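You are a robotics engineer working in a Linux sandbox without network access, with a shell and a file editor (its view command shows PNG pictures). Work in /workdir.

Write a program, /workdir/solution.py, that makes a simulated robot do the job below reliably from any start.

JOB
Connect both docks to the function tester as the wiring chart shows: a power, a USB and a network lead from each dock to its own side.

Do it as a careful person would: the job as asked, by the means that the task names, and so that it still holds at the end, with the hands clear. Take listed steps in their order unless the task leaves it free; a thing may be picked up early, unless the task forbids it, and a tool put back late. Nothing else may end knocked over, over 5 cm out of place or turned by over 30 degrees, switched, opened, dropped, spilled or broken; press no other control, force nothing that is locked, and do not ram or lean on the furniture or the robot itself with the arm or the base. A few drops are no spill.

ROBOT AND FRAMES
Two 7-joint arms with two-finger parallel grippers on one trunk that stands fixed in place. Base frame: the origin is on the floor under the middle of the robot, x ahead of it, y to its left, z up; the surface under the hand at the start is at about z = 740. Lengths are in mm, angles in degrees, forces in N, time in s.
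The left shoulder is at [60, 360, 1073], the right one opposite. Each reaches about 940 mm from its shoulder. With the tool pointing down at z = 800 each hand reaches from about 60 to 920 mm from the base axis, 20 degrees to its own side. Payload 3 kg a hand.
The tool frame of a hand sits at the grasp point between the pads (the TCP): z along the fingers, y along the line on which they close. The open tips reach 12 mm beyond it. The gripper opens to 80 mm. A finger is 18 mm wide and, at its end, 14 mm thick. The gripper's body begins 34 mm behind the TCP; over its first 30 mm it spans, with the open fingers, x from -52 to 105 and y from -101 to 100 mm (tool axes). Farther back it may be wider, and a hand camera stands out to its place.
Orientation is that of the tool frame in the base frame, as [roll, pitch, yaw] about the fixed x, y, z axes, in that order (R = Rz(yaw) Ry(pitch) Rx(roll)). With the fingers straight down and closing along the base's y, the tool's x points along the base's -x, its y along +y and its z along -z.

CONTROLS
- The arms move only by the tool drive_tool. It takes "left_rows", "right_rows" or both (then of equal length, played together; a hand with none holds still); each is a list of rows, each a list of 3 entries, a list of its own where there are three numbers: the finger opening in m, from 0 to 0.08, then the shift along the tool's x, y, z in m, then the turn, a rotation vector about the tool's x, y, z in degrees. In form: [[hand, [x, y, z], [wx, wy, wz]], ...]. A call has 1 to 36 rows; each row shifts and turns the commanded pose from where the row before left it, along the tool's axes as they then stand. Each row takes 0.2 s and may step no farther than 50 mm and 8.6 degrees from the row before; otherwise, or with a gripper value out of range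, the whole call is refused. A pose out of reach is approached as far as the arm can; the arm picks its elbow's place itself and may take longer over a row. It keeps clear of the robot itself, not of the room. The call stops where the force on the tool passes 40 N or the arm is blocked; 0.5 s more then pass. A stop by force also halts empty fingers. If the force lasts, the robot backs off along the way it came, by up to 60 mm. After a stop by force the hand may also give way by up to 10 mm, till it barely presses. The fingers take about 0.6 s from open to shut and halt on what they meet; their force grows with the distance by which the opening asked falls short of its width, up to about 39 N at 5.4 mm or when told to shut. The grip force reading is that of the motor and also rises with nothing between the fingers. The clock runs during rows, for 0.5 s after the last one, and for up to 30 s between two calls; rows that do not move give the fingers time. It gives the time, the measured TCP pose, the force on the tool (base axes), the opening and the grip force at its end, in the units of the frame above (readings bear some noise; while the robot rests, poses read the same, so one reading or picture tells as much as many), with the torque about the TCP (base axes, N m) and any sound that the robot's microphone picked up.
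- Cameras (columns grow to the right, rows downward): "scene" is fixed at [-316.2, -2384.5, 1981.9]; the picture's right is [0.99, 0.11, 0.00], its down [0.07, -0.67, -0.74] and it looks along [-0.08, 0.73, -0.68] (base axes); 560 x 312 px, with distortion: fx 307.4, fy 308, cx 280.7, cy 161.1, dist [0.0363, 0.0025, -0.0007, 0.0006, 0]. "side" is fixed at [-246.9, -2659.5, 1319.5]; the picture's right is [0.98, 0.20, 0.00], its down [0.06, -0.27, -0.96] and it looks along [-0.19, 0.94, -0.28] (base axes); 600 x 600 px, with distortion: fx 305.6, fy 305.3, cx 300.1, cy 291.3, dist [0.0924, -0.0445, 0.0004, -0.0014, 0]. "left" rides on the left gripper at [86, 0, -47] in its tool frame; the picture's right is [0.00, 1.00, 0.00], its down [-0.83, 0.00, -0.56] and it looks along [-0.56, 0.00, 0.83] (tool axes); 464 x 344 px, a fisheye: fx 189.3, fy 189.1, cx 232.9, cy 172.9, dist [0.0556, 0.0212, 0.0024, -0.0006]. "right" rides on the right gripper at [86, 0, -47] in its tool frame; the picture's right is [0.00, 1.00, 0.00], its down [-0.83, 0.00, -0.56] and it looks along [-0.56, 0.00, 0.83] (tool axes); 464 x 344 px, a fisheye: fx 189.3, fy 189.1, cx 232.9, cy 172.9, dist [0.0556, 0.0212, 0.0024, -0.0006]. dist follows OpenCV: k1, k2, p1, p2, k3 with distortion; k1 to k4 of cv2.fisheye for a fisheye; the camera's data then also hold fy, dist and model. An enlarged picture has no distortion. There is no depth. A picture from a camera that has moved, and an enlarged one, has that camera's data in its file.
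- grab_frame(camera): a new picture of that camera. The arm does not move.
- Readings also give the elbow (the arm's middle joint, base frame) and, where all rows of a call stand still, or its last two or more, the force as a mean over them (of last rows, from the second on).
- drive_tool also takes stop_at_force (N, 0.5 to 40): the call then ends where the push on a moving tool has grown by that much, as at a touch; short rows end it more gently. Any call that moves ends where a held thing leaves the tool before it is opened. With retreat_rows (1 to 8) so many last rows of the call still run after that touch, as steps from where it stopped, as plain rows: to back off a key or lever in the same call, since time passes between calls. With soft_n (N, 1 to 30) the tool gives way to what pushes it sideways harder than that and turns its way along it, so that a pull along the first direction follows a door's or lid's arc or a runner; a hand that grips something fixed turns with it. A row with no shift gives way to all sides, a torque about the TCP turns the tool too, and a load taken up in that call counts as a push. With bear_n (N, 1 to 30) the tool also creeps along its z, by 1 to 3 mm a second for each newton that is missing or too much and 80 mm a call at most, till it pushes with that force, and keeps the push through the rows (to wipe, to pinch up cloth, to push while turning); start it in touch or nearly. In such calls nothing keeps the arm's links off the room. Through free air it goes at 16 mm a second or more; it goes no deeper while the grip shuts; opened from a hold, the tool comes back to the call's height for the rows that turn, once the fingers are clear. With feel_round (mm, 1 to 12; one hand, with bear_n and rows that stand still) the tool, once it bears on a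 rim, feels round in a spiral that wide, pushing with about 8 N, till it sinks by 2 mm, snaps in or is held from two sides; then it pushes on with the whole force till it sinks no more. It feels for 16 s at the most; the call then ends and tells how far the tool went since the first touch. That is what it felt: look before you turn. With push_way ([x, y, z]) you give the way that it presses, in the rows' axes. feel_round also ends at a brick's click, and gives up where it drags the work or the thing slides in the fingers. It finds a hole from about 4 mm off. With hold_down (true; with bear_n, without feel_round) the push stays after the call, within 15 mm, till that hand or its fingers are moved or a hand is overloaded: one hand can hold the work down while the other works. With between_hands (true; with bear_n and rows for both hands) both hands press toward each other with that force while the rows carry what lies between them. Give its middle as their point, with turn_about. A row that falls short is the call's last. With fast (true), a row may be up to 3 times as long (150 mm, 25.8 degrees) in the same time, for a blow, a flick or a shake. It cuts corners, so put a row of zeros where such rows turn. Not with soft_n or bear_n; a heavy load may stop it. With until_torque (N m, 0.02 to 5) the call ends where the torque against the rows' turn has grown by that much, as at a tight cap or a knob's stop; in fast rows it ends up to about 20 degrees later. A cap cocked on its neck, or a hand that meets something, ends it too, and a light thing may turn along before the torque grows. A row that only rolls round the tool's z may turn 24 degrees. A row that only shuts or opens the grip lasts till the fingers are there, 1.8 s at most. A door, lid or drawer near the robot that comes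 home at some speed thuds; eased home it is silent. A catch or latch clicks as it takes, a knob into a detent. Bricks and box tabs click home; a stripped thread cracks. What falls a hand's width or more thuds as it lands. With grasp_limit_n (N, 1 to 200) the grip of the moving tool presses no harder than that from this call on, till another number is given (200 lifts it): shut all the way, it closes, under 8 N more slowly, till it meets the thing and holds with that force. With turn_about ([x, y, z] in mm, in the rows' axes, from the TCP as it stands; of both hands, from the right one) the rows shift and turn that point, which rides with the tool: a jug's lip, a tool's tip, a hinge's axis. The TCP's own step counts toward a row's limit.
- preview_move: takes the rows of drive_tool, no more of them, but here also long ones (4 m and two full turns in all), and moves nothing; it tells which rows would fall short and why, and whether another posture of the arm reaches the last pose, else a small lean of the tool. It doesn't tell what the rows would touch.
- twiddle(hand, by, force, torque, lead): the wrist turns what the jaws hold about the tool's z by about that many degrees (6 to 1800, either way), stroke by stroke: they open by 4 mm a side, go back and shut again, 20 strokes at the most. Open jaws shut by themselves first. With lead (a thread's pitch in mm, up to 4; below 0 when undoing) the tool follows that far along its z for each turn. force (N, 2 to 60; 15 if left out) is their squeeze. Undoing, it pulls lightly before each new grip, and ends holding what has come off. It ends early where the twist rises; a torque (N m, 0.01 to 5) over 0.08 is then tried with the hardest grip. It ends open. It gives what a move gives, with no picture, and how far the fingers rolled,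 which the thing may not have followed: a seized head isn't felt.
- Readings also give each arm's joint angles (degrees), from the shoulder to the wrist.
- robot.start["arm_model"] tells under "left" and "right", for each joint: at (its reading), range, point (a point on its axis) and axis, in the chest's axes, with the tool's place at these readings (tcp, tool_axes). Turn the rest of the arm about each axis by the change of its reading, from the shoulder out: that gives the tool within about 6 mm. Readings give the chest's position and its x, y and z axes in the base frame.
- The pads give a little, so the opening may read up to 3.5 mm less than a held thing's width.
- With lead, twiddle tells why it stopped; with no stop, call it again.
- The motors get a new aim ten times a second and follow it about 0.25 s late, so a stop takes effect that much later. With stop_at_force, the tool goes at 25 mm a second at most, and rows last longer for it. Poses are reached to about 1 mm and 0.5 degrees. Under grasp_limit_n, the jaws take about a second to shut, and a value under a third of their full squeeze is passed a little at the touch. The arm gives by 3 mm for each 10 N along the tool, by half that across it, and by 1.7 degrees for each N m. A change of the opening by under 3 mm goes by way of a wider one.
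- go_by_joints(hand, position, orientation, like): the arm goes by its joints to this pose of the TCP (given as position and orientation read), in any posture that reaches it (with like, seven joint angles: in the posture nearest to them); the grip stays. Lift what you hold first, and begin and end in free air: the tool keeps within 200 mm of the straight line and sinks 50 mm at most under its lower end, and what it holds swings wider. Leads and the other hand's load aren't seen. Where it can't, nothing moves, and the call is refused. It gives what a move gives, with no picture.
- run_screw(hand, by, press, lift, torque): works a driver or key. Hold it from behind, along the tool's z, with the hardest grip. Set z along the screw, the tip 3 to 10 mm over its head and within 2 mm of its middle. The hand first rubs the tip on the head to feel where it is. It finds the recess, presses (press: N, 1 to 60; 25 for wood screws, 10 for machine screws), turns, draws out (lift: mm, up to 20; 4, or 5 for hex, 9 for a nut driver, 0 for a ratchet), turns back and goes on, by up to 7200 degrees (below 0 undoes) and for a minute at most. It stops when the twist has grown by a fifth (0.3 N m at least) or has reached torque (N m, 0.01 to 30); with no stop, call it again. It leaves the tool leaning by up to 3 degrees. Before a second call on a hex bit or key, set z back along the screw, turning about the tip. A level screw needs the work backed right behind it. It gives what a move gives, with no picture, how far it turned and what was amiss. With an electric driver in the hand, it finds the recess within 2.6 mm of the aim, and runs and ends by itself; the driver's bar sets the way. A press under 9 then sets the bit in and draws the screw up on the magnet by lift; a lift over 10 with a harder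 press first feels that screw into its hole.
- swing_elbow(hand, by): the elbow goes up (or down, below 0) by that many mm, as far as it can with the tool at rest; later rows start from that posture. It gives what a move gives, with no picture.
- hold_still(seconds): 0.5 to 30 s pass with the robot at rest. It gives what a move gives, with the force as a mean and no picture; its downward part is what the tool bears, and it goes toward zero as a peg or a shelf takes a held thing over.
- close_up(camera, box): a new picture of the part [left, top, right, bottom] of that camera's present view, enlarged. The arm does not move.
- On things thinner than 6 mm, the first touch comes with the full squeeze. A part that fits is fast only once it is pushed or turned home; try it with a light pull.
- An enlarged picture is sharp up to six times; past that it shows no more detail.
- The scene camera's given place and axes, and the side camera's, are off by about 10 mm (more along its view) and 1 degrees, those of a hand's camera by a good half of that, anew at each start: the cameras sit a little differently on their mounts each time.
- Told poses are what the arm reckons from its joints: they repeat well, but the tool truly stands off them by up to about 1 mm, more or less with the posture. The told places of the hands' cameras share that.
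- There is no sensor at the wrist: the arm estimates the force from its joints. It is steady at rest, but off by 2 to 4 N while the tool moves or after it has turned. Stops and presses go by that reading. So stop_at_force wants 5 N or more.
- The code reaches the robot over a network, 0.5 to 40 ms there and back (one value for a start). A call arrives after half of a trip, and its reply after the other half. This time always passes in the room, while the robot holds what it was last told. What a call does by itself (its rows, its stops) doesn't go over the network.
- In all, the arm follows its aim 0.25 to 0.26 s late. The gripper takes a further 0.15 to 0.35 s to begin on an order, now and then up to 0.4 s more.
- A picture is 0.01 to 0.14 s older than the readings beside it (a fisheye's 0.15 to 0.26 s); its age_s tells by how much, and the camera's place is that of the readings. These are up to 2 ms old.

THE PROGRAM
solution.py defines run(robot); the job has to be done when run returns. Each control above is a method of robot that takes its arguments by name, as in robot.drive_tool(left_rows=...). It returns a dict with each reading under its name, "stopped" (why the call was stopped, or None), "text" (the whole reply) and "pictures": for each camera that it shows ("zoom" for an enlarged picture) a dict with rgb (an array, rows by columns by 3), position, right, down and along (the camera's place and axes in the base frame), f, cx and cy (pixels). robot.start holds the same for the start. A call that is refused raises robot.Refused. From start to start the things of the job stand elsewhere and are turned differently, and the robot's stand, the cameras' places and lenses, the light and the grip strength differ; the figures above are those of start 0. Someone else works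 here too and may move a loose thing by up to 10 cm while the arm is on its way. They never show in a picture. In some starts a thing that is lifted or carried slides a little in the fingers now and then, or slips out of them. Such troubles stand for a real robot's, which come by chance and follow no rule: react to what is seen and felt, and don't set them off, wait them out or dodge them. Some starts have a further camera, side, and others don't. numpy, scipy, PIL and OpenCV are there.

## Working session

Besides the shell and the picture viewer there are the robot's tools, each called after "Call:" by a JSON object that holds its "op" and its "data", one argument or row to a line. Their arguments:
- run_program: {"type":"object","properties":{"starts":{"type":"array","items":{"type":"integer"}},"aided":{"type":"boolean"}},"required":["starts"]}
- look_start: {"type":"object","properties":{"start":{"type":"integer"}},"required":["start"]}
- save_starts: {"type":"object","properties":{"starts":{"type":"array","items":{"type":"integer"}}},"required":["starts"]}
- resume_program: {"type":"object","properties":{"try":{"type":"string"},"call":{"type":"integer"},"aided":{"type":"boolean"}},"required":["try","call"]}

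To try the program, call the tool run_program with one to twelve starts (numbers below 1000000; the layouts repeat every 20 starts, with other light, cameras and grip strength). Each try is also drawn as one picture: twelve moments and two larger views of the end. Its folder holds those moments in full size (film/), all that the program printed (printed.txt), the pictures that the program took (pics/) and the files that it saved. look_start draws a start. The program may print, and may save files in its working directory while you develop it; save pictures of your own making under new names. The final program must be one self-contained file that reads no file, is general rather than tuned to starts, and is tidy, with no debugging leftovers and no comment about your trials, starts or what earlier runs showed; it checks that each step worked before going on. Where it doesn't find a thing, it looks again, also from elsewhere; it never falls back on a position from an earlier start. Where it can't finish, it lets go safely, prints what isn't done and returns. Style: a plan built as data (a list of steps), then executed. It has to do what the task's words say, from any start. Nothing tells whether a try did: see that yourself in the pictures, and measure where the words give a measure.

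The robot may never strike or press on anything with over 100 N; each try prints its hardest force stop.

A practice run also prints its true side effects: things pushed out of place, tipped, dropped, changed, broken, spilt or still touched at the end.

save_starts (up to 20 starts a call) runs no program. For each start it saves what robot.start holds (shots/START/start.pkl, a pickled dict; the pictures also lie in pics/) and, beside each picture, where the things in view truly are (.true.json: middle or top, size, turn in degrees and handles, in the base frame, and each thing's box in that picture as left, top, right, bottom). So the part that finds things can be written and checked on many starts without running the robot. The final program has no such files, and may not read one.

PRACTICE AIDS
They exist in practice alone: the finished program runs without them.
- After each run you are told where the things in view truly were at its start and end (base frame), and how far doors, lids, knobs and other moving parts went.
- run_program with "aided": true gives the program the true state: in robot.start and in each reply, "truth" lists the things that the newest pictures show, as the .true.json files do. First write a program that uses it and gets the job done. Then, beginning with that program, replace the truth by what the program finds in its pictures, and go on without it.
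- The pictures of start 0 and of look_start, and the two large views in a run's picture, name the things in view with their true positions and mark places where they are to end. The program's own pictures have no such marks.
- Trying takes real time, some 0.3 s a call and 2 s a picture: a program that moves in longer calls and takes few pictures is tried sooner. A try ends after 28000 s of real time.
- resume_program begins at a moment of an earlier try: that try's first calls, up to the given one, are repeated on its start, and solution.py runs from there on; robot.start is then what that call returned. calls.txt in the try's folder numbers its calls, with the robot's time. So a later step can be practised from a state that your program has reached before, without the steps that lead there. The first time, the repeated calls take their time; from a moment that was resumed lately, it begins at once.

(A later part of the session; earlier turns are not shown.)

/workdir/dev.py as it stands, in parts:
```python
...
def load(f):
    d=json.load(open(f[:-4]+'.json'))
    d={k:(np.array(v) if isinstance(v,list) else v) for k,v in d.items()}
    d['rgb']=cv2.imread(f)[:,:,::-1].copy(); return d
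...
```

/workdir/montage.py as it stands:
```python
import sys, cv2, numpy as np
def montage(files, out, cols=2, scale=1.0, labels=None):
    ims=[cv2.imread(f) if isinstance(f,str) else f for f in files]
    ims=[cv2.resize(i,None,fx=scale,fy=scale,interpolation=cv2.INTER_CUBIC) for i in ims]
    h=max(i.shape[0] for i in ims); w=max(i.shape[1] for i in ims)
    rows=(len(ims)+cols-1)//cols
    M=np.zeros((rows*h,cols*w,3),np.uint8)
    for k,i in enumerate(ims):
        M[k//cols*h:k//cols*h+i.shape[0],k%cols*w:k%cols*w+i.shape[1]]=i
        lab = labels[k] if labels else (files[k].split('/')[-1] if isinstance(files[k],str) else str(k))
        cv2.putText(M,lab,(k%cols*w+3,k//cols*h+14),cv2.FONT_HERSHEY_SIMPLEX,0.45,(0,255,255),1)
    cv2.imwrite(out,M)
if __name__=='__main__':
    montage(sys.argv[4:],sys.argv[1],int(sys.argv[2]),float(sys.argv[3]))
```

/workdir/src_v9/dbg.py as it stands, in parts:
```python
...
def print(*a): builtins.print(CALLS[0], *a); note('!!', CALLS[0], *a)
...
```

View /workdir/v/b.png

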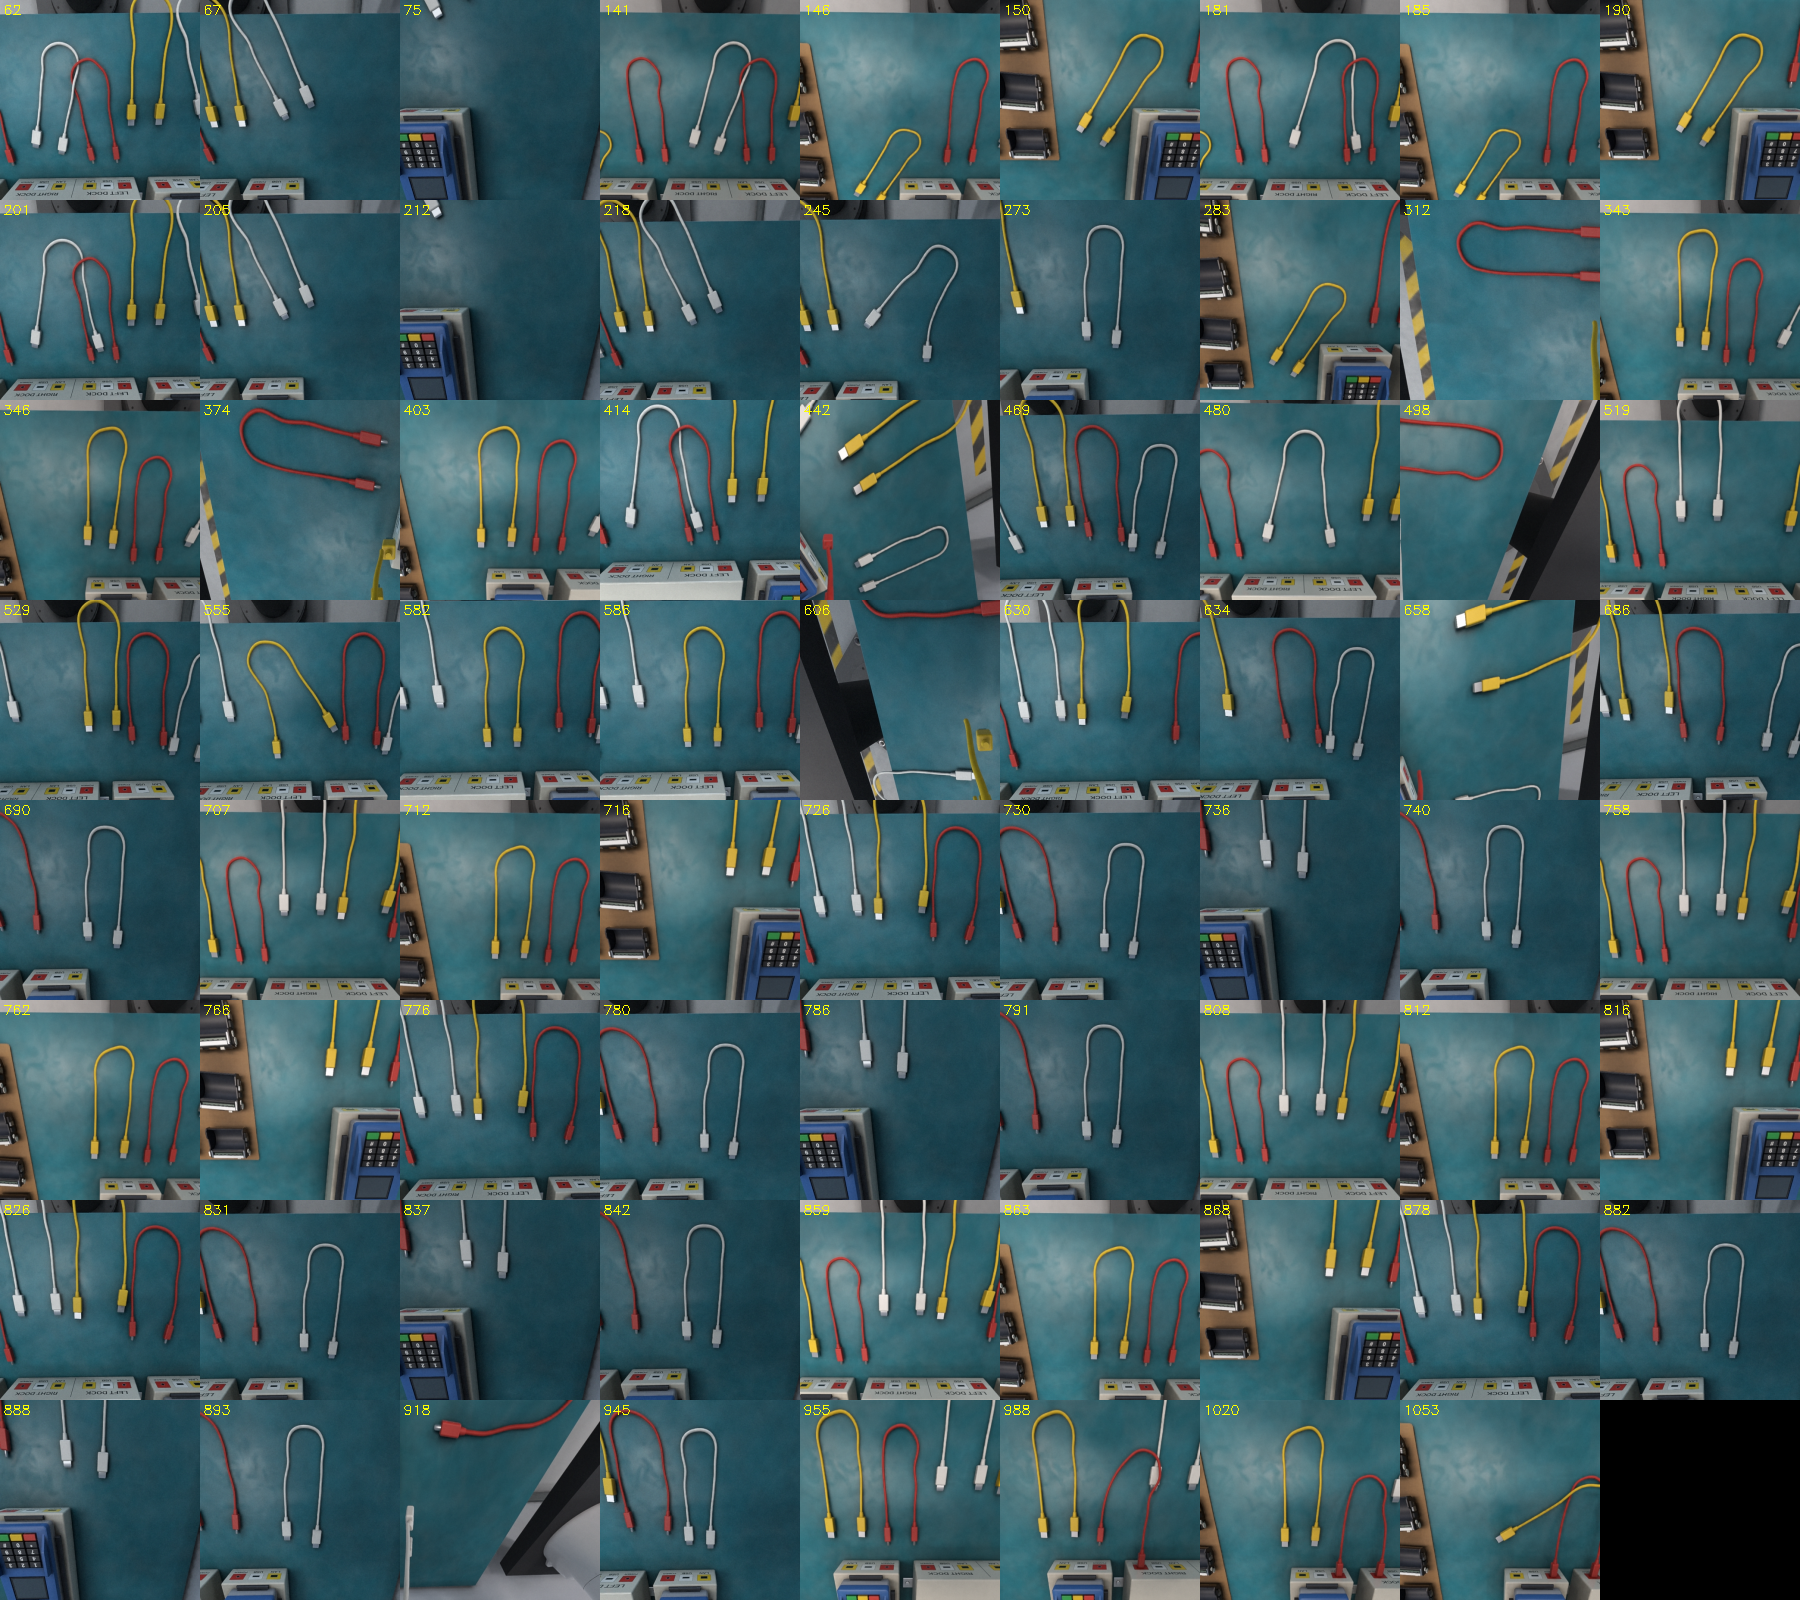

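View /workdir/v/a.png

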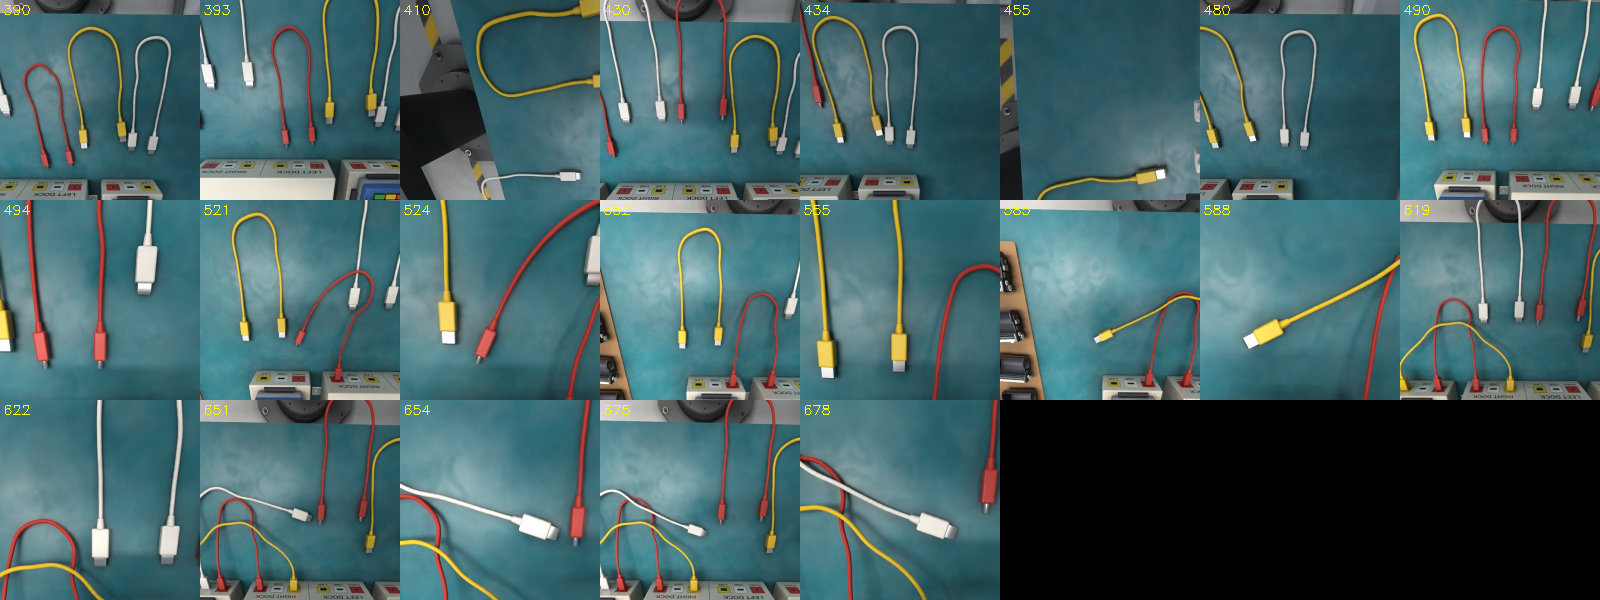

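Call:
{"op": "run_program", "data": {
  "starts": [163,165,167,168,169,170,171,175,178,179,987654,500012]
}}

```text
start 163: the program ran to its end; ended at 1138 s after 748 calls; force stops 0; side effects: none; picture: runs/045_start163/film.png
truly, at the start (base frame, mm): power lead middle [517.0, 26.0, 747.0]; power plug middle [587.0, 100.0, 746.0], turned -57.0 degrees; power plug middle [615.0, 57.0, 746.0], turned -57.0 degrees; usb lead middle [541.0, 203.0, 742.0]; usb plug middle [640.0, 231.0, 744.0], turned -89.0 degrees; usb plug middle [642.0, 179.0, 744.0], turned -89.0 degrees; network lead middle [406.0, 84.0, 742.0]; network plug middle [505.0, 119.0, 747.0], turned -85.0 degrees; network plug middle [509.0, 67.0, 747.0], turned -85.0 degrees; power lead middle [394.0, -64.0, 741.0]; power plug middle [494.0, -38.0, 746.0], turned -90.0 degrees; power plug middle [494.0, -90.0, 746.0], turned -90.0 degrees; usb lead middle [519.0, -89.0, 744.0]; usb plug middle [622.0, -99.0, 744.0], turned -114.0 degrees; usb plug middle [601.0, -147.0, 744.0], turned -114.0 degrees; network lead middle [652.0, -373.0, 743.0]
truly, at the end (base frame, mm): power lead middle [569.0, 157.0, 765.0]; power plug middle [666.0, 194.0, 776.0], turned -90.0 degrees; power plug middle [666.0, 114.0, 776.0], turned -90.0 degrees; usb lead middle [574.0, 154.0, 760.0]; usb plug middle [666.0, 230.0, 776.0], turned -90.0 degrees; usb plug middle [666.0, 78.0, 776.0], turned -90.0 degrees; network lead middle [588.0, 155.0, 760.0]; network plug middle [669.0, 266.0, 776.0], turned -90.0 degrees; network plug middle [669.0, 42.0, 776.0], turned -90.0 degrees; power lead middle [569.0, -135.0, 760.0]; power plug middle [666.0, -94.0, 776.0], turned -90.0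 degrees; power plug middle [666.0, -174.0, 776.0], turned -90.0 degrees; usb lead middle [574.0, -136.0, 759.0]; usb plug middle [666.0, -58.0, 776.0], turned -90.0 degrees; usb plug middle [666.0, -210.0, 776.0], turned -90.0 degrees; network lead middle [588.0, -133.0, 759.0]
All six leads are plugged in.

start 165: the program ran to its end; ended at 1201 s after 783 calls; force stops 0; side effects: none; picture: runs/045_start165/film.png
truly, at the start (base frame, mm): power lead middle [510.0, 96.0, 743.0]; power plug middle [611.0, 120.0, 746.0], turned -91.0 degrees; power plug middle [610.0, 68.0, 746.0], turned -91.0 degrees; usb lead middle [405.0, 201.0, 742.0]; usb plug middle [475.0, 277.0, 744.0], turned -58.0 degrees; usb plug middle [501.0, 236.0, 747.0], turned -52.0 degrees; network lead middle [506.0, 192.0, 743.0]; network plug middle [606.0, 206.0, 747.0], turned -92.0 degrees; network plug middle [607.0, 154.0, 747.0], turned -99.0 degrees; power lead middle [508.0, -154.0, 743.0]; power plug middle [610.0, -135.0, 746.0], turned -94.0 degrees; power plug middle [606.0, -187.0, 746.0], turned -94.0 degrees; usb lead middle [538.0, 21.0, 742.0]; usb plug middle [641.0, 29.0, 744.0], turned -101.0 degrees; usb plug middle [631.0, -22.0, 744.0], turned -101.0 degrees; network lead middle [476.0, -325.0, 743.0]
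truly, at the end (base frame, mm): power lead middle [569.0, 154.0, 761.0]; power plug middle [666.0, 194.0, 776.0], turned -90.0 degrees; power plug middle [666.0, 114.0, 776.0], turned -90.0 degrees; usb lead middle [574.0, 155.0, 760.0]; usb plug middle [666.0, 230.0, 776.0], turned -90.0 degrees; usb plug middle [666.0, 78.0, 776.0], turned -91.0 degrees; network lead middle [588.0, 154.0, 759.0]; network plug middle [669.0, 266.0, 776.0], turned -90.0 degrees; network plug middle [669.0, 42.0, 776.0], turned -90.0 degrees; power lead middle [569.0, -130.0, 759.0]; power plug middle [666.0, -94.0, 776.0], turned -90.0 degrees; power plug middle [666.0, -174.0, 776.0], turned -90.0 degrees; usb lead middle [573.0, -134.0, 765.0]; usb plug middle [666.0, -58.0, 776.0], turned -90.0 degrees; usb plug middle [666.0, -210.0, 776.0], turned -90.0 degrees; network lead middle [586.0, -134.0, 765.0]
All six leads are plugged in.

start 167: the program ran to its end; ended at 1654 s after 1046 calls; force stops 2, the hardest at 40 N; side effects: none; picture: runs/045_start167/film.png
truly, at the start (base frame, mm): power lead middle [347.0, 84.0, 743.0]; power plug middle [450.0, 94.0, 746.0], turned -99.0 degrees; power plug middle [442.0, 42.0, 746.0], turned -99.0 degrees; usb lead middle [346.0, 278.0, 742.0]; usb plug middle [447.0, 301.0, 744.0], turned -92.0 degrees; usb plug middle [445.0, 249.0, 744.0], turned -92.0 degrees; network lead middle [345.0, 141.0, 745.0]; network plug middle [434.0, 202.0, 747.0], turned -68.0 degrees; network plug middle [447.0, 150.0, 747.0], turned -67.0 degrees; power lead middle [370.0, -202.0, 743.0]; power plug middle [455.0, -142.0, 746.0], turned -70.0 degrees; power plug middle [472.0, -192.0, 746.0], turned -66.0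 degrees; usb lead middle [329.0, -10.0, 742.0]; usb plug middle [432.0, -8.0, 744.0], turned -104.0 degrees; usb plug middle [419.0, -59.0, 744.0], turned -104.0 degrees; network lead middle [303.0, -264.0, 744.0]
truly, at the end (base frame, mm): power lead middle [419.0, 155.0, 760.0]; power plug middle [516.0, 194.0, 776.0], turned -90.0 degrees; power plug middle [516.0, 114.0, 776.0], turned -91.0 degrees; usb lead middle [424.0, 152.0, 759.0]; usb plug middle [516.0, 230.0, 776.0], turned -90.0 degrees; usb plug middle [516.0, 78.0, 776.0], turned -90.0 degrees; network lead middle [438.0, 154.0, 759.0]; network plug middle [519.0, 266.0, 776.0], turned -89.0 degrees; network plug middle [519.0, 42.0, 776.0], turned -90.0 degrees; power lead middle [419.0, -133.0, 758.0]; power plug middle [516.0, -94.0, 776.0], turned -90.0 degrees; power plug middle [516.0, -174.0, 776.0], turned -90.0 degrees; usb lead middle [422.0, -135.0, 763.0]; usb plug middle [515.0, -58.0, 774.0], turned -89.0 degrees; usb plug middle [516.0, -210.0, 776.0], turned -90.0 degrees; network lead middle [436.0, -134.0, 764.0]
sort_out right: the fingers shut to 11.7 mm instead of 4 mm
All six leads are plugged in.

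start 168: the program ran to its end; ended at 1479 s after 932 calls; force stops 0; side effects: none; picture: runs/045_start168/film.png
truly, at the start (base frame, mm): power lead middle [538.0, 125.0, 743.0]; power plug middle [630.0, 172.0, 746.0], turned -78.0 degrees; power plug middle [641.0, 121.0, 746.0], turned -77.0 degrees; usb lead middle [423.0, 355.0, 742.0]; usb plug middle [521.0, 387.0, 744.0], turned -87.0 degrees; usb plug middle [524.0, 335.0, 744.0], turned -87.0 degrees; network lead middle [499.0, 220.0, 743.0]; network plug middle [591.0, 271.0, 747.0], turned -75.0 degrees; network plug middle [604.0, 221.0, 747.0], turned -75.0 degrees; power lead middle [503.0, -16.0, 743.0]; power plug middle [606.0, -8.0, 746.0], turned -100.0 degrees; power plug middle [597.0, -59.0, 746.0], turned -100.0 degrees; usb lead middle [472.0, 78.0, 744.0]; usb plug middle [575.0, 84.0, 745.0], turned -104.0 degrees; usb plug middle [564.0, 32.0, 744.0], turned -100.0 degrees; network lead middle [494.0, -201.0, 743.0]
truly, at the end (base frame, mm): power lead middle [569.0, 255.0, 761.0]; power plug middle [666.0, 294.0, 776.0], turned -90.0 degrees; power plug middle [666.0, 214.0, 776.0], turned -90.0 degrees; usb lead middle [574.0, 255.0, 760.0]; usb plug middle [666.0, 330.0, 777.0], turned -90.0 degrees; usb plug middle [666.0, 178.0, 776.0], turned -90.0 degrees; network lead middle [588.0, 254.0, 759.0]; network plug middle [669.0, 366.0, 776.0], turned -90.0 degrees; network plug middle [669.0, 142.0, 776.0], turned -90.0 degrees; power lead middle [569.0, -35.0, 760.0]; power plug middle [666.0, 6.0, 776.0], turned -90.0 degrees; power plug middle [666.0, -74.0, 776.0], turned -90.0 degrees; usb lead middle [574.0, -34.0, 760.0]; usb plug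 middle [666.0, 42.0, 776.0], turned -90.0 degrees; usb plug middle [666.0, -110.0, 776.0], turned -90.0 degrees; network lead middle [588.0, -33.0, 759.0]
All six leads are plugged in.

start 169: the program ran to its end; ended at 1504 s after 921 calls; force stops 0; side effects: none; picture: runs/045_start169/film.png
truly, at the start (base frame, mm): power lead middle [403.0, 29.0, 744.0]; power plug middle [494.0, 77.0, 746.0], turned -78.0 degrees; power plug middle [506.0, 24.0, 746.0], turned -76.0 degrees; usb lead middle [452.0, 339.0, 742.0]; usb plug middle [550.0, 307.0, 744.0], turned -122.0 degrees; usb plug middle [522.0, 263.0, 744.0], turned -122.0 degrees; network lead middle [488.0, 132.0, 743.0]; network plug middle [578.0, 185.0, 747.0], turned -74.0 degrees; network plug middle [593.0, 136.0, 747.0], turned -74.0 degrees; power lead middle [480.0, -153.0, 743.0]; power plug middle [583.0, -163.0, 746.0], turned -110.0 degrees; power plug middle [565.0, -212.0, 746.0], turned -110.0 degrees; usb lead middle [444.0, -3.0, 742.0]; usb plug middle [545.0, -24.0, 744.0], turned -117.0 degrees; usb plug middle [521.0, -70.0, 744.0], turned -116.0 degrees; network lead middle [493.0, -313.0, 743.0]
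truly, at the end (base frame, mm): power lead middle [519.0, 156.0, 761.0]; power plug middle [616.0, 194.0, 776.0], turned -90.0 degrees; power plug middle [616.0, 114.0, 776.0], turned -90.0 degrees; usb lead middle [524.0, 154.0, 760.0]; usb plug middle [616.0, 230.0, 776.0], turned -90.0 degrees; usb plug middle [616.0, 78.0, 776.0], turned -90.0 degrees; network lead middle [538.0, 154.0, 759.0]; network plug middle [619.0, 266.0, 776.0], turned -90.0 degrees; network plug middle [619.0, 42.0, 776.0], turned -90.0 degrees; power lead middle [519.0, -132.0, 759.0]; power plug middle [616.0, -94.0, 776.0], turned -90.0 degrees; power plug middle [616.0, -174.0, 776.0], turned -90.0 degrees; usb lead middle [523.0, -134.0, 765.0]; usb plug middle [616.0, -58.0, 776.0], turned -90.0 degrees; usb plug middle [616.0, -210.0, 776.0], turned -90.0 degrees; network lead middle [535.0, -135.0, 765.0]
All six leads are plugged in.

start 170: the program ran to its end; ended at 1211 s after 763 calls; force stops 0; side effects: none; picture: runs/045_start170/film.png
truly, at the start (base frame, mm): power lead middle [452.0, 40.0, 743.0]; power plug middle [543.0, 89.0, 746.0], turned -76.0 degrees; power plug middle [555.0, 38.0, 746.0], turned -76.0 degrees; usb lead middle [437.0, 257.0, 742.0]; usb plug middle [522.0, 316.0, 744.0], turned -70.0 degrees; usb plug middle [540.0, 267.0, 744.0], turned -70.0 degrees; network lead middle [394.0, 117.0, 743.0]; network plug middle [477.0, 181.0, 747.0], turned -67.0 degrees; network plug middle [498.0, 134.0, 747.0], turned -67.0 degrees; power lead middle [449.0, -142.0, 743.0]; power plug middle [547.0, -107.0, 746.0], turned -85.0 degrees; power plug middle [551.0, -159.0, 746.0], turned -85.0 degrees; usb lead middle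 [433.0, -35.0, 742.0]; usb plug middle [531.0, -6.0, 744.0], turned -89.0 degrees; usb plug middle [533.0, -58.0, 744.0], turned -89.0 degrees; network lead middle [500.0, -316.0, 743.0]
truly, at the end (base frame, mm): power lead middle [519.0, 155.0, 760.0]; power plug middle [616.0, 194.0, 776.0], turned -90.0 degrees; power plug middle [616.0, 114.0, 776.0], turned -90.0 degrees; usb lead middle [524.0, 155.0, 759.0]; usb plug middle [616.0, 230.0, 776.0], turned -90.0 degrees; usb plug middle [616.0, 78.0, 776.0], turned -90.0 degrees; network lead middle [538.0, 154.0, 759.0]; network plug middle [619.0, 266.0, 776.0], turned -90.0 degrees; network plug middle [619.0, 42.0, 776.0], turned -90.0 degrees; power lead middle [519.0, -133.0, 759.0]; power plug middle [616.0, -94.0, 776.0], turned -90.0 degrees; power plug middle [616.0, -174.0, 776.0], turned -90.0 degrees; usb lead middle [523.0, -134.0, 765.0]; usb plug middle [616.0, -58.0, 776.0], turned -90.0 degrees; usb plug middle [616.0, -210.0, 776.0], turned -90.0 degrees; network lead middle [536.0, -133.0, 765.0]
All six leads are plugged in.

start 171: the program ran to its end; ended at 1087 s after 711 calls; force stops 0; side effects: none; picture: runs/045_start171/film.png
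truly, at the start (base frame, mm): power lead middle [525.0, 86.0, 743.0]; power plug middle [610.0, 145.0, 746.0], turned -70.0 degrees; power plug middle [627.0, 96.0, 746.0], turned -70.0 degrees; usb lead middle [531.0, 369.0, 742.0]; usb plug middle [634.0, 359.0, 744.0], turned -110.0 degrees; usb plug middle [616.0, 310.0, 744.0], turned -110.0 degrees; network lead middle [465.0, 229.0, 743.0]; network plug middle [567.0, 252.0, 747.0], turned -92.0 degrees; network plug middle [565.0, 200.0, 747.0], turned -92.0 degrees; power lead middle [436.0, -95.0, 743.0]; power plug middle [535.0, -64.0, 746.0], turned -87.0 degrees; power plug middle [537.0, -115.0, 746.0], turned -87.0 degrees; usb lead middle [498.0, -18.0, 742.0]; usb plug middle [598.0, 7.0, 744.0], turned -91.0 degrees; usb plug middle [597.0, -45.0, 744.0], turned -91.0 degrees; network lead middle [418.0, -169.0, 743.0]
truly, at the end (base frame, mm): power lead middle [569.0, 205.0, 761.0]; power plug middle [666.0, 244.0, 776.0], turned -90.0 degrees; power plug middle [666.0, 164.0, 776.0], turned -90.0 degrees; usb lead middle [574.0, 205.0, 760.0]; usb plug middle [666.0, 280.0, 776.0], turned -90.0 degrees; usb plug middle [666.0, 128.0, 776.0], turned -90.0 degrees; network lead middle [587.0, 205.0, 760.0]; network plug middle [669.0, 316.0, 776.0], turned -90.0 degrees; network plug middle [669.0, 92.0, 776.0], turned -90.0 degrees; power lead middle [569.0, -83.0, 759.0]; power plug middle [666.0, -44.0, 776.0], turned -90.0 degrees; power plug middle [666.0, -124.0, 776.0], turned -90.0 degrees; usb lead middle [573.0, -84.0, 765.0]; usb plug middle [666.0, -8.0, 776.0], turned -90.0 degrees; usb plug middle [666.0, -160.0, 776.0], turned -90.0 degrees; network lead middle [586.0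, -84.0, 765.0]
All six leads are plugged in.

start 175: the program ran to its end; ended at 1492 s after 939 calls; force stops 0; side effects: none; picture: runs/045_start175/film.png
truly, at the start (base frame, mm): power lead middle [345.0, 116.0, 743.0]; power plug middle [448.0, 123.0, 746.0], turned -101.0 degrees; power plug middle [439.0, 72.0, 746.0], turned -101.0 degrees; usb lead middle [275.0, 277.0, 743.0]; usb plug middle [368.0, 320.0, 744.0], turned -80.0 degrees; usb plug middle [378.0, 269.0, 745.0], turned -81.0 degrees; network lead middle [377.0, 265.0, 743.0]; network plug middle [481.0, 249.0, 747.0], turned -113.0 degrees; network plug middle [461.0, 201.0, 747.0], turned -113.0 degrees; power lead middle [370.0, -64.0, 743.0]; power plug middle [473.0, -55.0, 746.0], turned -100.0 degrees; power plug middle [464.0, -107.0, 746.0], turned -100.0 degrees; usb lead middle [354.0, 9.0, 742.0]; usb plug middle [454.0, 36.0, 744.0], turned -90.0 degrees; usb plug middle [454.0, -16.0, 744.0], turned -90.0 degrees; network lead middle [347.0, -242.0, 743.0]
truly, at the end (base frame, mm): power lead middle [418.0, 206.0, 762.0]; power plug middle [516.0, 244.0, 776.0], turned -90.0 degrees; power plug middle [516.0, 164.0, 776.0], turned -90.0 degrees; usb lead middle [424.0, 200.0, 761.0]; usb plug middle [516.0, 280.0, 776.0], turned -90.0 degrees; usb plug middle [516.0, 128.0, 776.0], turned -90.0 degrees; network lead middle [438.0, 204.0, 760.0]; network plug middle [519.0, 316.0, 776.0], turned -90.0 degrees; network plug middle [519.0, 92.0, 776.0], turned -90.0 degrees; power lead middle [419.0, -81.0, 759.0]; power plug middle [516.0, -44.0, 776.0], turned -90.0 degrees; power plug middle [516.0, -124.0, 776.0], turned -90.0 degrees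; usb lead middle [423.0, -83.0, 765.0]; usb plug middle [516.0, -8.0, 776.0], turned -90.0 degrees; usb plug middle [516.0, -159.0, 777.0], turned -92.0 degrees; network lead middle [436.0, -84.0, 765.0]
sort_out right: the lead slipped from the fingers
All six leads are plugged in.

start 178: the program ran to its end; ended at 1459 s after 908 calls; force stops 0; side effects: none; picture: runs/045_start178/film.png
truly, at the start (base frame, mm): power lead middle [365.0, 69.0, 743.0]; power plug middle [468.0, 78.0, 746.0], turned -100.0 degrees; power plug middle [459.0, 27.0, 746.0], turned -100.0 degrees; usb lead middle [302.0, 311.0, 742.0]; usb plug middle [405.0, 308.0, 744.0], turned -106.0 degrees; usb plug middle [390.0, 258.0, 744.0], turned -106.0 degrees; network lead middle [290.0, 151.0, 743.0]; network plug middle [391.0, 182.0, 747.0], turned -88.0 degrees; network plug middle [393.0, 130.0, 747.0], turned -88.0 degrees; power lead middle [304.0, -93.0, 743.0]; power plug middle [406.0, -111.0, 746.0], turned -115.0 degrees; power plug middle [385.0, -158.0, 746.0], turned -114.0 degrees; usb lead middle [395.0, -5.0, 742.0]; usb plug middle [495.0, -29.0, 744.0], turned -118.0 degrees; usb plug middle [471.0, -74.0, 744.0], turned -118.0 degrees; network lead middle [467.0, -347.0, 743.0]
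truly, at the end (base frame, mm): power lead middle [419.0, 155.0, 760.0]; power plug middle [516.0, 194.0, 776.0], turned -90.0 degrees; power plug middle [516.0, 114.0, 776.0], turned -91.0 degrees; usb lead middle [424.0, 150.0, 759.0]; usb plug middle [516.0, 230.0, 776.0], turned -90.0 degrees; usb plug middle [516.0, 78.0, 776.0], turned -90.0 degrees; network lead middle [438.0, 155.0, 760.0]; network plug middle [519.0, 266.0, 776.0], turned -90.0 degrees; network plug middle [519.0, 42.0, 776.0], turned -90.0 degrees; power lead middle [419.0, -132.0, 758.0]; power plug middle [516.0, -94.0, 776.0], turned -90.0 degrees; power plug middle [516.0, -174.0, 775.0], turned -90.0 degrees; usb lead middle [423.0, -134.0, 765.0]; usb plug middle [516.0, -58.0, 776.0], turned -90.0 degrees; usb plug middle [516.0, -210.0, 776.0], turned -90.0 degrees; network lead middle [436.0, -134.0, 765.0]
All six leads are plugged in.

start 179: the program ran to its end; ended at 1185 s after 764 calls; force stops 0; side effects: none; picture: runs/045_start179/film.png
truly, at the start (base frame, mm): power lead middle [473.0, 170.0, 743.0]; power plug middle [573.0, 195.0, 746.0], turned -91.0 degrees; power plug middle [572.0, 143.0, 746.0], turned -91.0 degrees; usb lead middle [405.0, 399.0, 742.0]; usb plug middle [506.0, 422.0, 744.0], turned -92.0 degrees; usb plug middle [504.0, 370.0, 744.0], turned -92.0 degrees; network lead middle [419.0, 319.0, 743.0]; network plug middle [524.0, 314.0, 747.0], turned -107.0 degrees; network plug middle [509.0, 265.0, 747.0], turned -107.0 degrees; power lead middle [480.0, -23.0, 743.0]; power plug middle [588.0, -24.0, 746.0], turned -123.0 degrees; power plug middle [560.0, -67.0, 746.0], turned -123.0 degrees; usb lead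 middle [427.0, 36.0, 742.0]; usb plug middle [528.0, 54.0, 744.0], turned -95.0 degrees; usb plug middle [524.0, 2.0, 744.0], turned -95.0 degrees; network lead middle [400.0, -197.0, 743.0]
truly, at the end (base frame, mm): power lead middle [519.0, 255.0, 760.0]; power plug middle [616.0, 294.0, 776.0], turned -90.0 degrees; power plug middle [616.0, 214.0, 776.0], turned -90.0 degrees; usb lead middle [523.0, 253.0, 758.0]; usb plug middle [616.0, 330.0, 775.0], turned -89.0 degrees; usb plug middle [616.0, 178.0, 776.0], turned -90.0 degrees; network lead middle [538.0, 254.0, 759.0]; network plug middle [619.0, 366.0, 776.0], turned -90.0 degrees; network plug middle [619.0, 142.0, 776.0], turned -90.0 degrees; power lead middle [526.0, -60.0, 759.0]; power plug middle [616.0, 6.0, 776.0], turned -90.0 degrees; power plug middle [616.0, -74.0, 776.0], turned -90.0 degrees; usb lead middle [523.0, -34.0, 764.0]; usb plug middle [616.0, 42.0, 776.0], turned -90.0 degrees; usb plug middle [616.0, -110.0, 776.0], turned -90.0 degrees; network lead middle [536.0, -34.0, 764.0]
All six leads are plugged in.

start 987654: the program ran to its end; ended at 1941 s after 1215 calls; force stops 0; side effects: none; picture: runs/045_start987654/film.png
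truly, at the start (base frame, mm): power lead middle [371.0, 56.0, 744.0]; power plug middle [469.0, 97.0, 746.0], turned -81.0 degrees; power plug middle [470.0, 46.0, 746.0], turned -80.0 degrees; usb lead middle [278.0, 232.0, 742.0]; usb plug middle [358.0, 297.0, 744.0], turned -66.0 degrees; usb plug middle [379.0, 249.0, 744.0], turned -66.0 degrees; network lead middle [288.0, 148.0, 743.0]; network plug middle [389.0, 176.0, 747.0], turned -89.0 degrees; network plug middle [390.0, 124.0, 747.0], turned -89.0 degrees; power lead middle [373.0, -149.0, 743.0]; power plug middle [472.0, -121.0, 746.0], turned -89.0 degrees; power plug middle [473.0, -173.0, 746.0], turned -89.0 degrees; usb lead middle [346.0, -7.0, 743.0]; usb plug middle [449.0, -10.0, 745.0], turned -105.0 degrees; usb plug middle [434.0, -60.0, 744.0], turned -106.0 degrees; network lead middle [481.0, -281.0, 743.0]
truly, at the end (base frame, mm): power lead middle [419.0, 153.0, 759.0]; power plug middle [516.0, 194.0, 776.0], turned -90.0 degrees; power plug middle [516.0, 114.0, 776.0], turned -90.0 degrees; usb lead middle [423.0, 155.0, 762.0]; usb plug middle [516.0, 230.0, 776.0], turned -90.0 degrees; usb plug middle [516.0, 78.0, 776.0], turned -90.0 degrees; network lead middle [438.0, 155.0, 768.0]; network plug middle [519.0, 266.0, 776.0], turned -90.0 degrees; network plug middle [519.0, 42.0, 776.0], turned -90.0 degrees; power lead middle [419.0, -133.0, 758.0]; power plug middle [516.0, -94.0, 776.0], turned -90.0 degrees; power plug middle [516.0, -174.0, 776.0], turned -90.0 degrees; usb lead middle [423.0, -133.0, 765.0]; usb plug middle [516.0, -58.0, 776.0], turned -90.0 degrees; usb plug middle [516.0, -210.0, 777.0], turned -91.0 degrees; network lead middle [436.0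, -134.0, 765.0]
sort_out right: a move was refused: it found no way there; nothing moved
sort_out right: a move was refused: it found no way there; nothing moved
All six leads are plugged in.

start 500012: the program ran to its end; ended at 1500 s after 957 calls; force stops 0; side effects: none; picture: runs/045_start500012/film.png
truly, at the start (base frame, mm): power lead middle [502.0, 99.0, 743.0]; power plug middle [608.0, 104.0, 746.0], turned -112.0 degrees; power plug middle [589.0, 55.0, 746.0], turned -112.0 degrees; usb lead middle [530.0, 325.0, 742.0]; usb plug middle [632.0, 304.0, 744.0], turned -117.0 degrees; usb plug middle [608.0, 257.0, 744.0], turned -117.0 degrees; network lead middle [431.0, 156.0, 743.0]; network plug middle [531.0, 189.0, 747.0], turned -86.0 degrees; network plug middle [534.0, 137.0, 747.0], turned -86.0 degrees; power lead middle [479.0, -173.0, 745.0]; power plug middle [573.0, -127.0, 746.0], turned -77.0 degrees; power plug middle [581.0, -178.0, 746.0], turned -78.0 degrees; usb lead middle [531.0, 0.0, 742.0]; usb plug middle [633.0, 7.0, 744.0], turned -101.0 degrees; usb plug middle [623.0, -44.0, 744.0], turned -101.0 degrees; network lead middle [513.0, -207.0, 759.0]
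truly, at the end (base frame, mm): power lead middle [570.0, 141.0, 762.0]; power plug middle [666.0, 194.0, 776.0], turned -90.0 degrees; power plug middle [666.0, 114.0, 776.0], turned -90.0 degrees; usb lead middle [574.0, 154.0, 759.0]; usb plug middle [666.0, 230.0, 776.0], turned -90.0 degrees; usb plug middle [666.0, 78.0, 776.0], turned -90.0 degrees; network lead middle [588.0, 155.0, 760.0]; network plug middle [669.0, 266.0, 776.0], turned -90.0 degrees; network plug middle [669.0, 42.0, 776.0], turned -90.0 degrees; power lead middle [569.0, -131.0, 759.0]; power plug middle [666.0, -94.0, 776.0], turned -90.0 degrees; power plug middle [666.0, -174.0, 776.0], turned -90.0 degrees; usb lead middle [573.0, -134.0, 765.0]; usb plug middle [666.0, -58.0, 776.0], turned -90.0 degrees; usb plug middle [666.0, -210.0, 776.0], turned -90.0 degrees; network lead middle [586.0, -134.0, 765.0]
All six leads are plugged in.
```

```bash
cd /workdir; python3 - <<'E'
import glob,os,cv2
from montage import montage
ims,names=[],[]
def zs(s):
    D='runs/045_start%d/pics'%s
    return sorted(glob.glob(D+'/*_zoom.png'),key=lambda f:int(os.path.basename(f).split('_')[0]))
for s in [163, 165, 167, 168, 169, 170, 171, 175, 178, 179, 987654, 500012]:
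    for f,n in zip(zs(s)[-4:],('L tester','L dock','R tester','R dock')):
        im=cv2.imread(f); im=cv2.resize(im,None,fx=230/im.shape[1],fy=230/im.shape[1],interpolation=cv2.INTER_AREA)
        ims.append(im[-150:]); names.append('%d %s'%(s,n))
montage(ims,'v/a.png',8,1,names)
ims,names=[],[]
for s,k in ((167,-2),(170,-2),(175,-1)):
    im=cv2.imread(zs(s)[k]); h,w=im.shape[:2]; c=im[int(h*.55):,int(w*.3):int(w*.7)]
    ims.append(cv2.resize(c,None,fx=520/c.shape[1],fy=520/c.shape[1],interpolation=cv2.INTER_CUBIC)); names.append(str(s))
montage(ims,'v/b.png',3,1,names)
E
```

```text
(no output)
```

View /workdir/v/a.png

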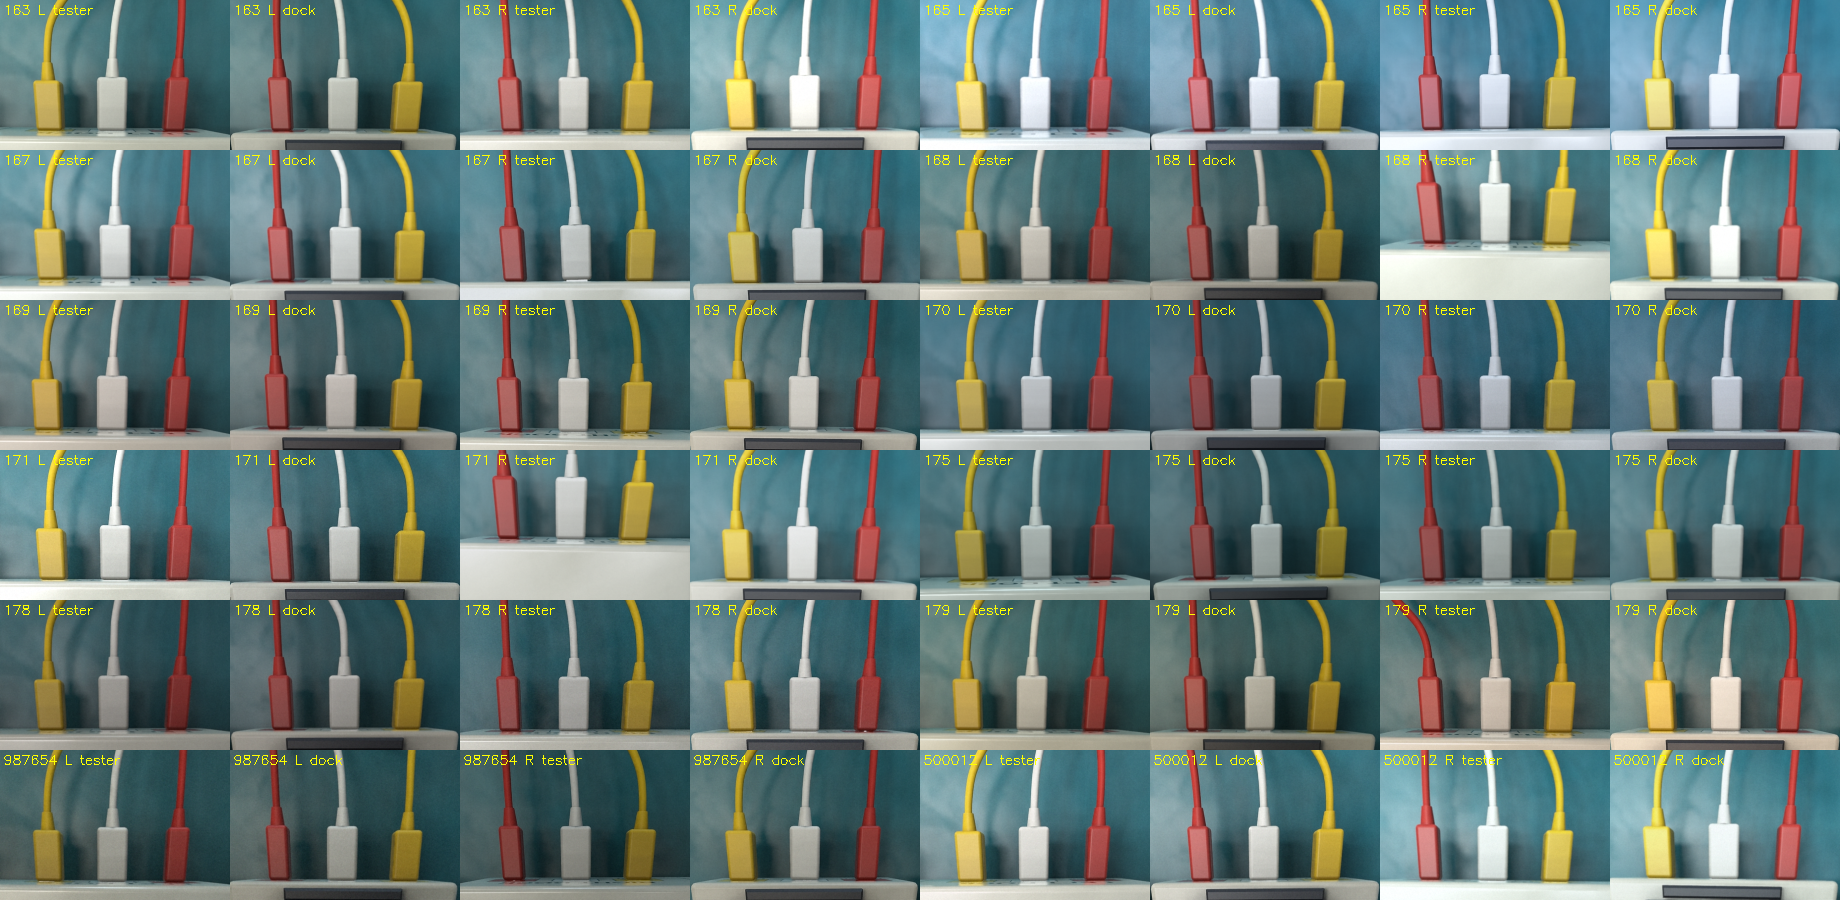

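View /workdir/v/b.png

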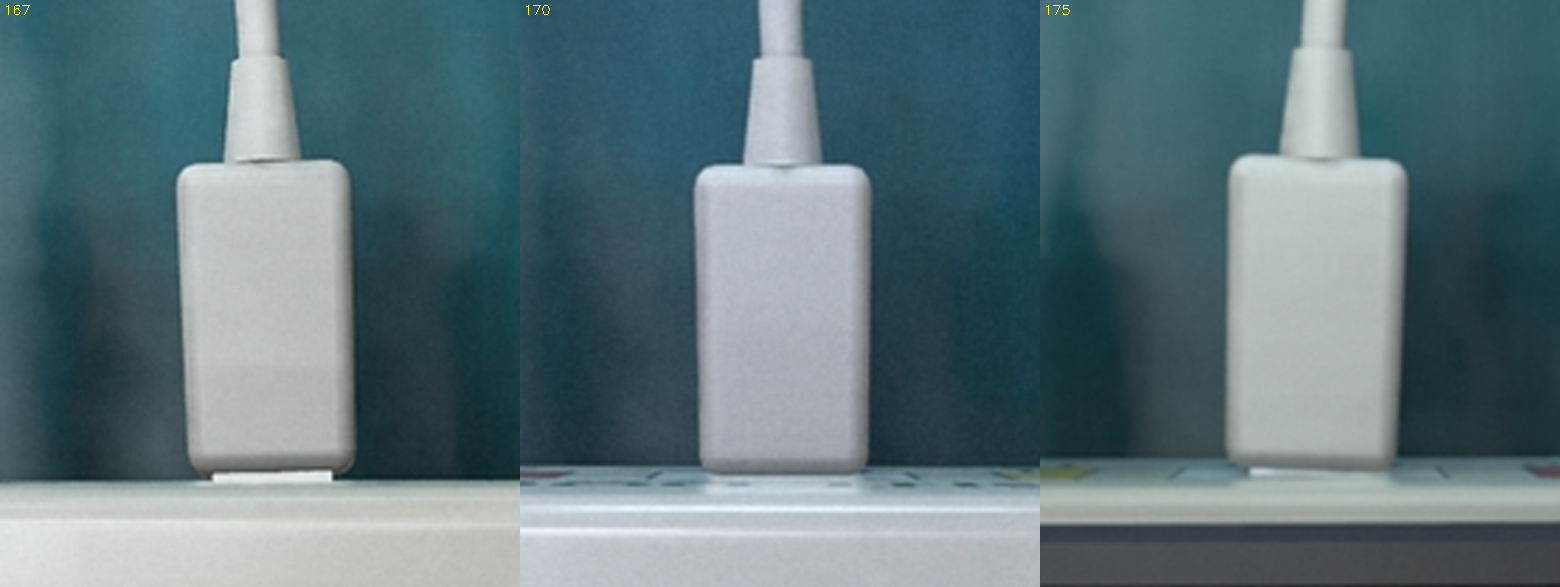

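```bash
cd /workdir; python3 - <<'E'
import glob,os,cv2,json
from montage import montage
D='runs/045_start167'
fs=sorted(glob.glob(D+'/pics/*_zoom.png'),key=lambda f:int(os.path.basename(f).split('_')[0]))
cs=[int(l.split()[0]) for l in open(D+'/calls.txt') if 'close_up' in l]
for k,(f,c) in enumerate(zip(fs,cs)):
    p=json.load(open(f[:-4]+'.json'))
    if k>len(fs)-50 and k<len(fs)-30: print(k-len(fs),c,[round(v) for v in p['position']])
ims,names=[],[]
for f,c in list(zip(fs,cs))[-46:-34]:
    im=cv2.imread(f); s=400/max(im.shape[:2]); ims.append(cv2.resize(im,None,fx=s,fy=s)); names.append(str(c))
montage(ims,'v/a.png',4,1,names)
E
```

```text
-49 691 [389, -245, 800]
-48 703 [330, -43, 1067]
-47 706 [347, -74, 969]
-46 718 [362, -210, 830]
-45 720 [383, -210, 816]
-44 722 [392, -210, 803]
-43 735 [330, -13, 1067]
-42 738 [351, -14, 968]
-41 754 [362, -58, 830]
-40 756 [383, -58, 817]
-39 758 [392, -59, 802]
-38 771 [523, -58, 982]
-37 775 [523, -209, 982]
-36 786 [335, 164, 1064]
-35 789 [393, 129, 968]
-34 800 [359, 42, 826]
-33 802 [380, 42, 812]
-32 804 [389, 42, 799]
-31 817 [336, 200, 1064]
```

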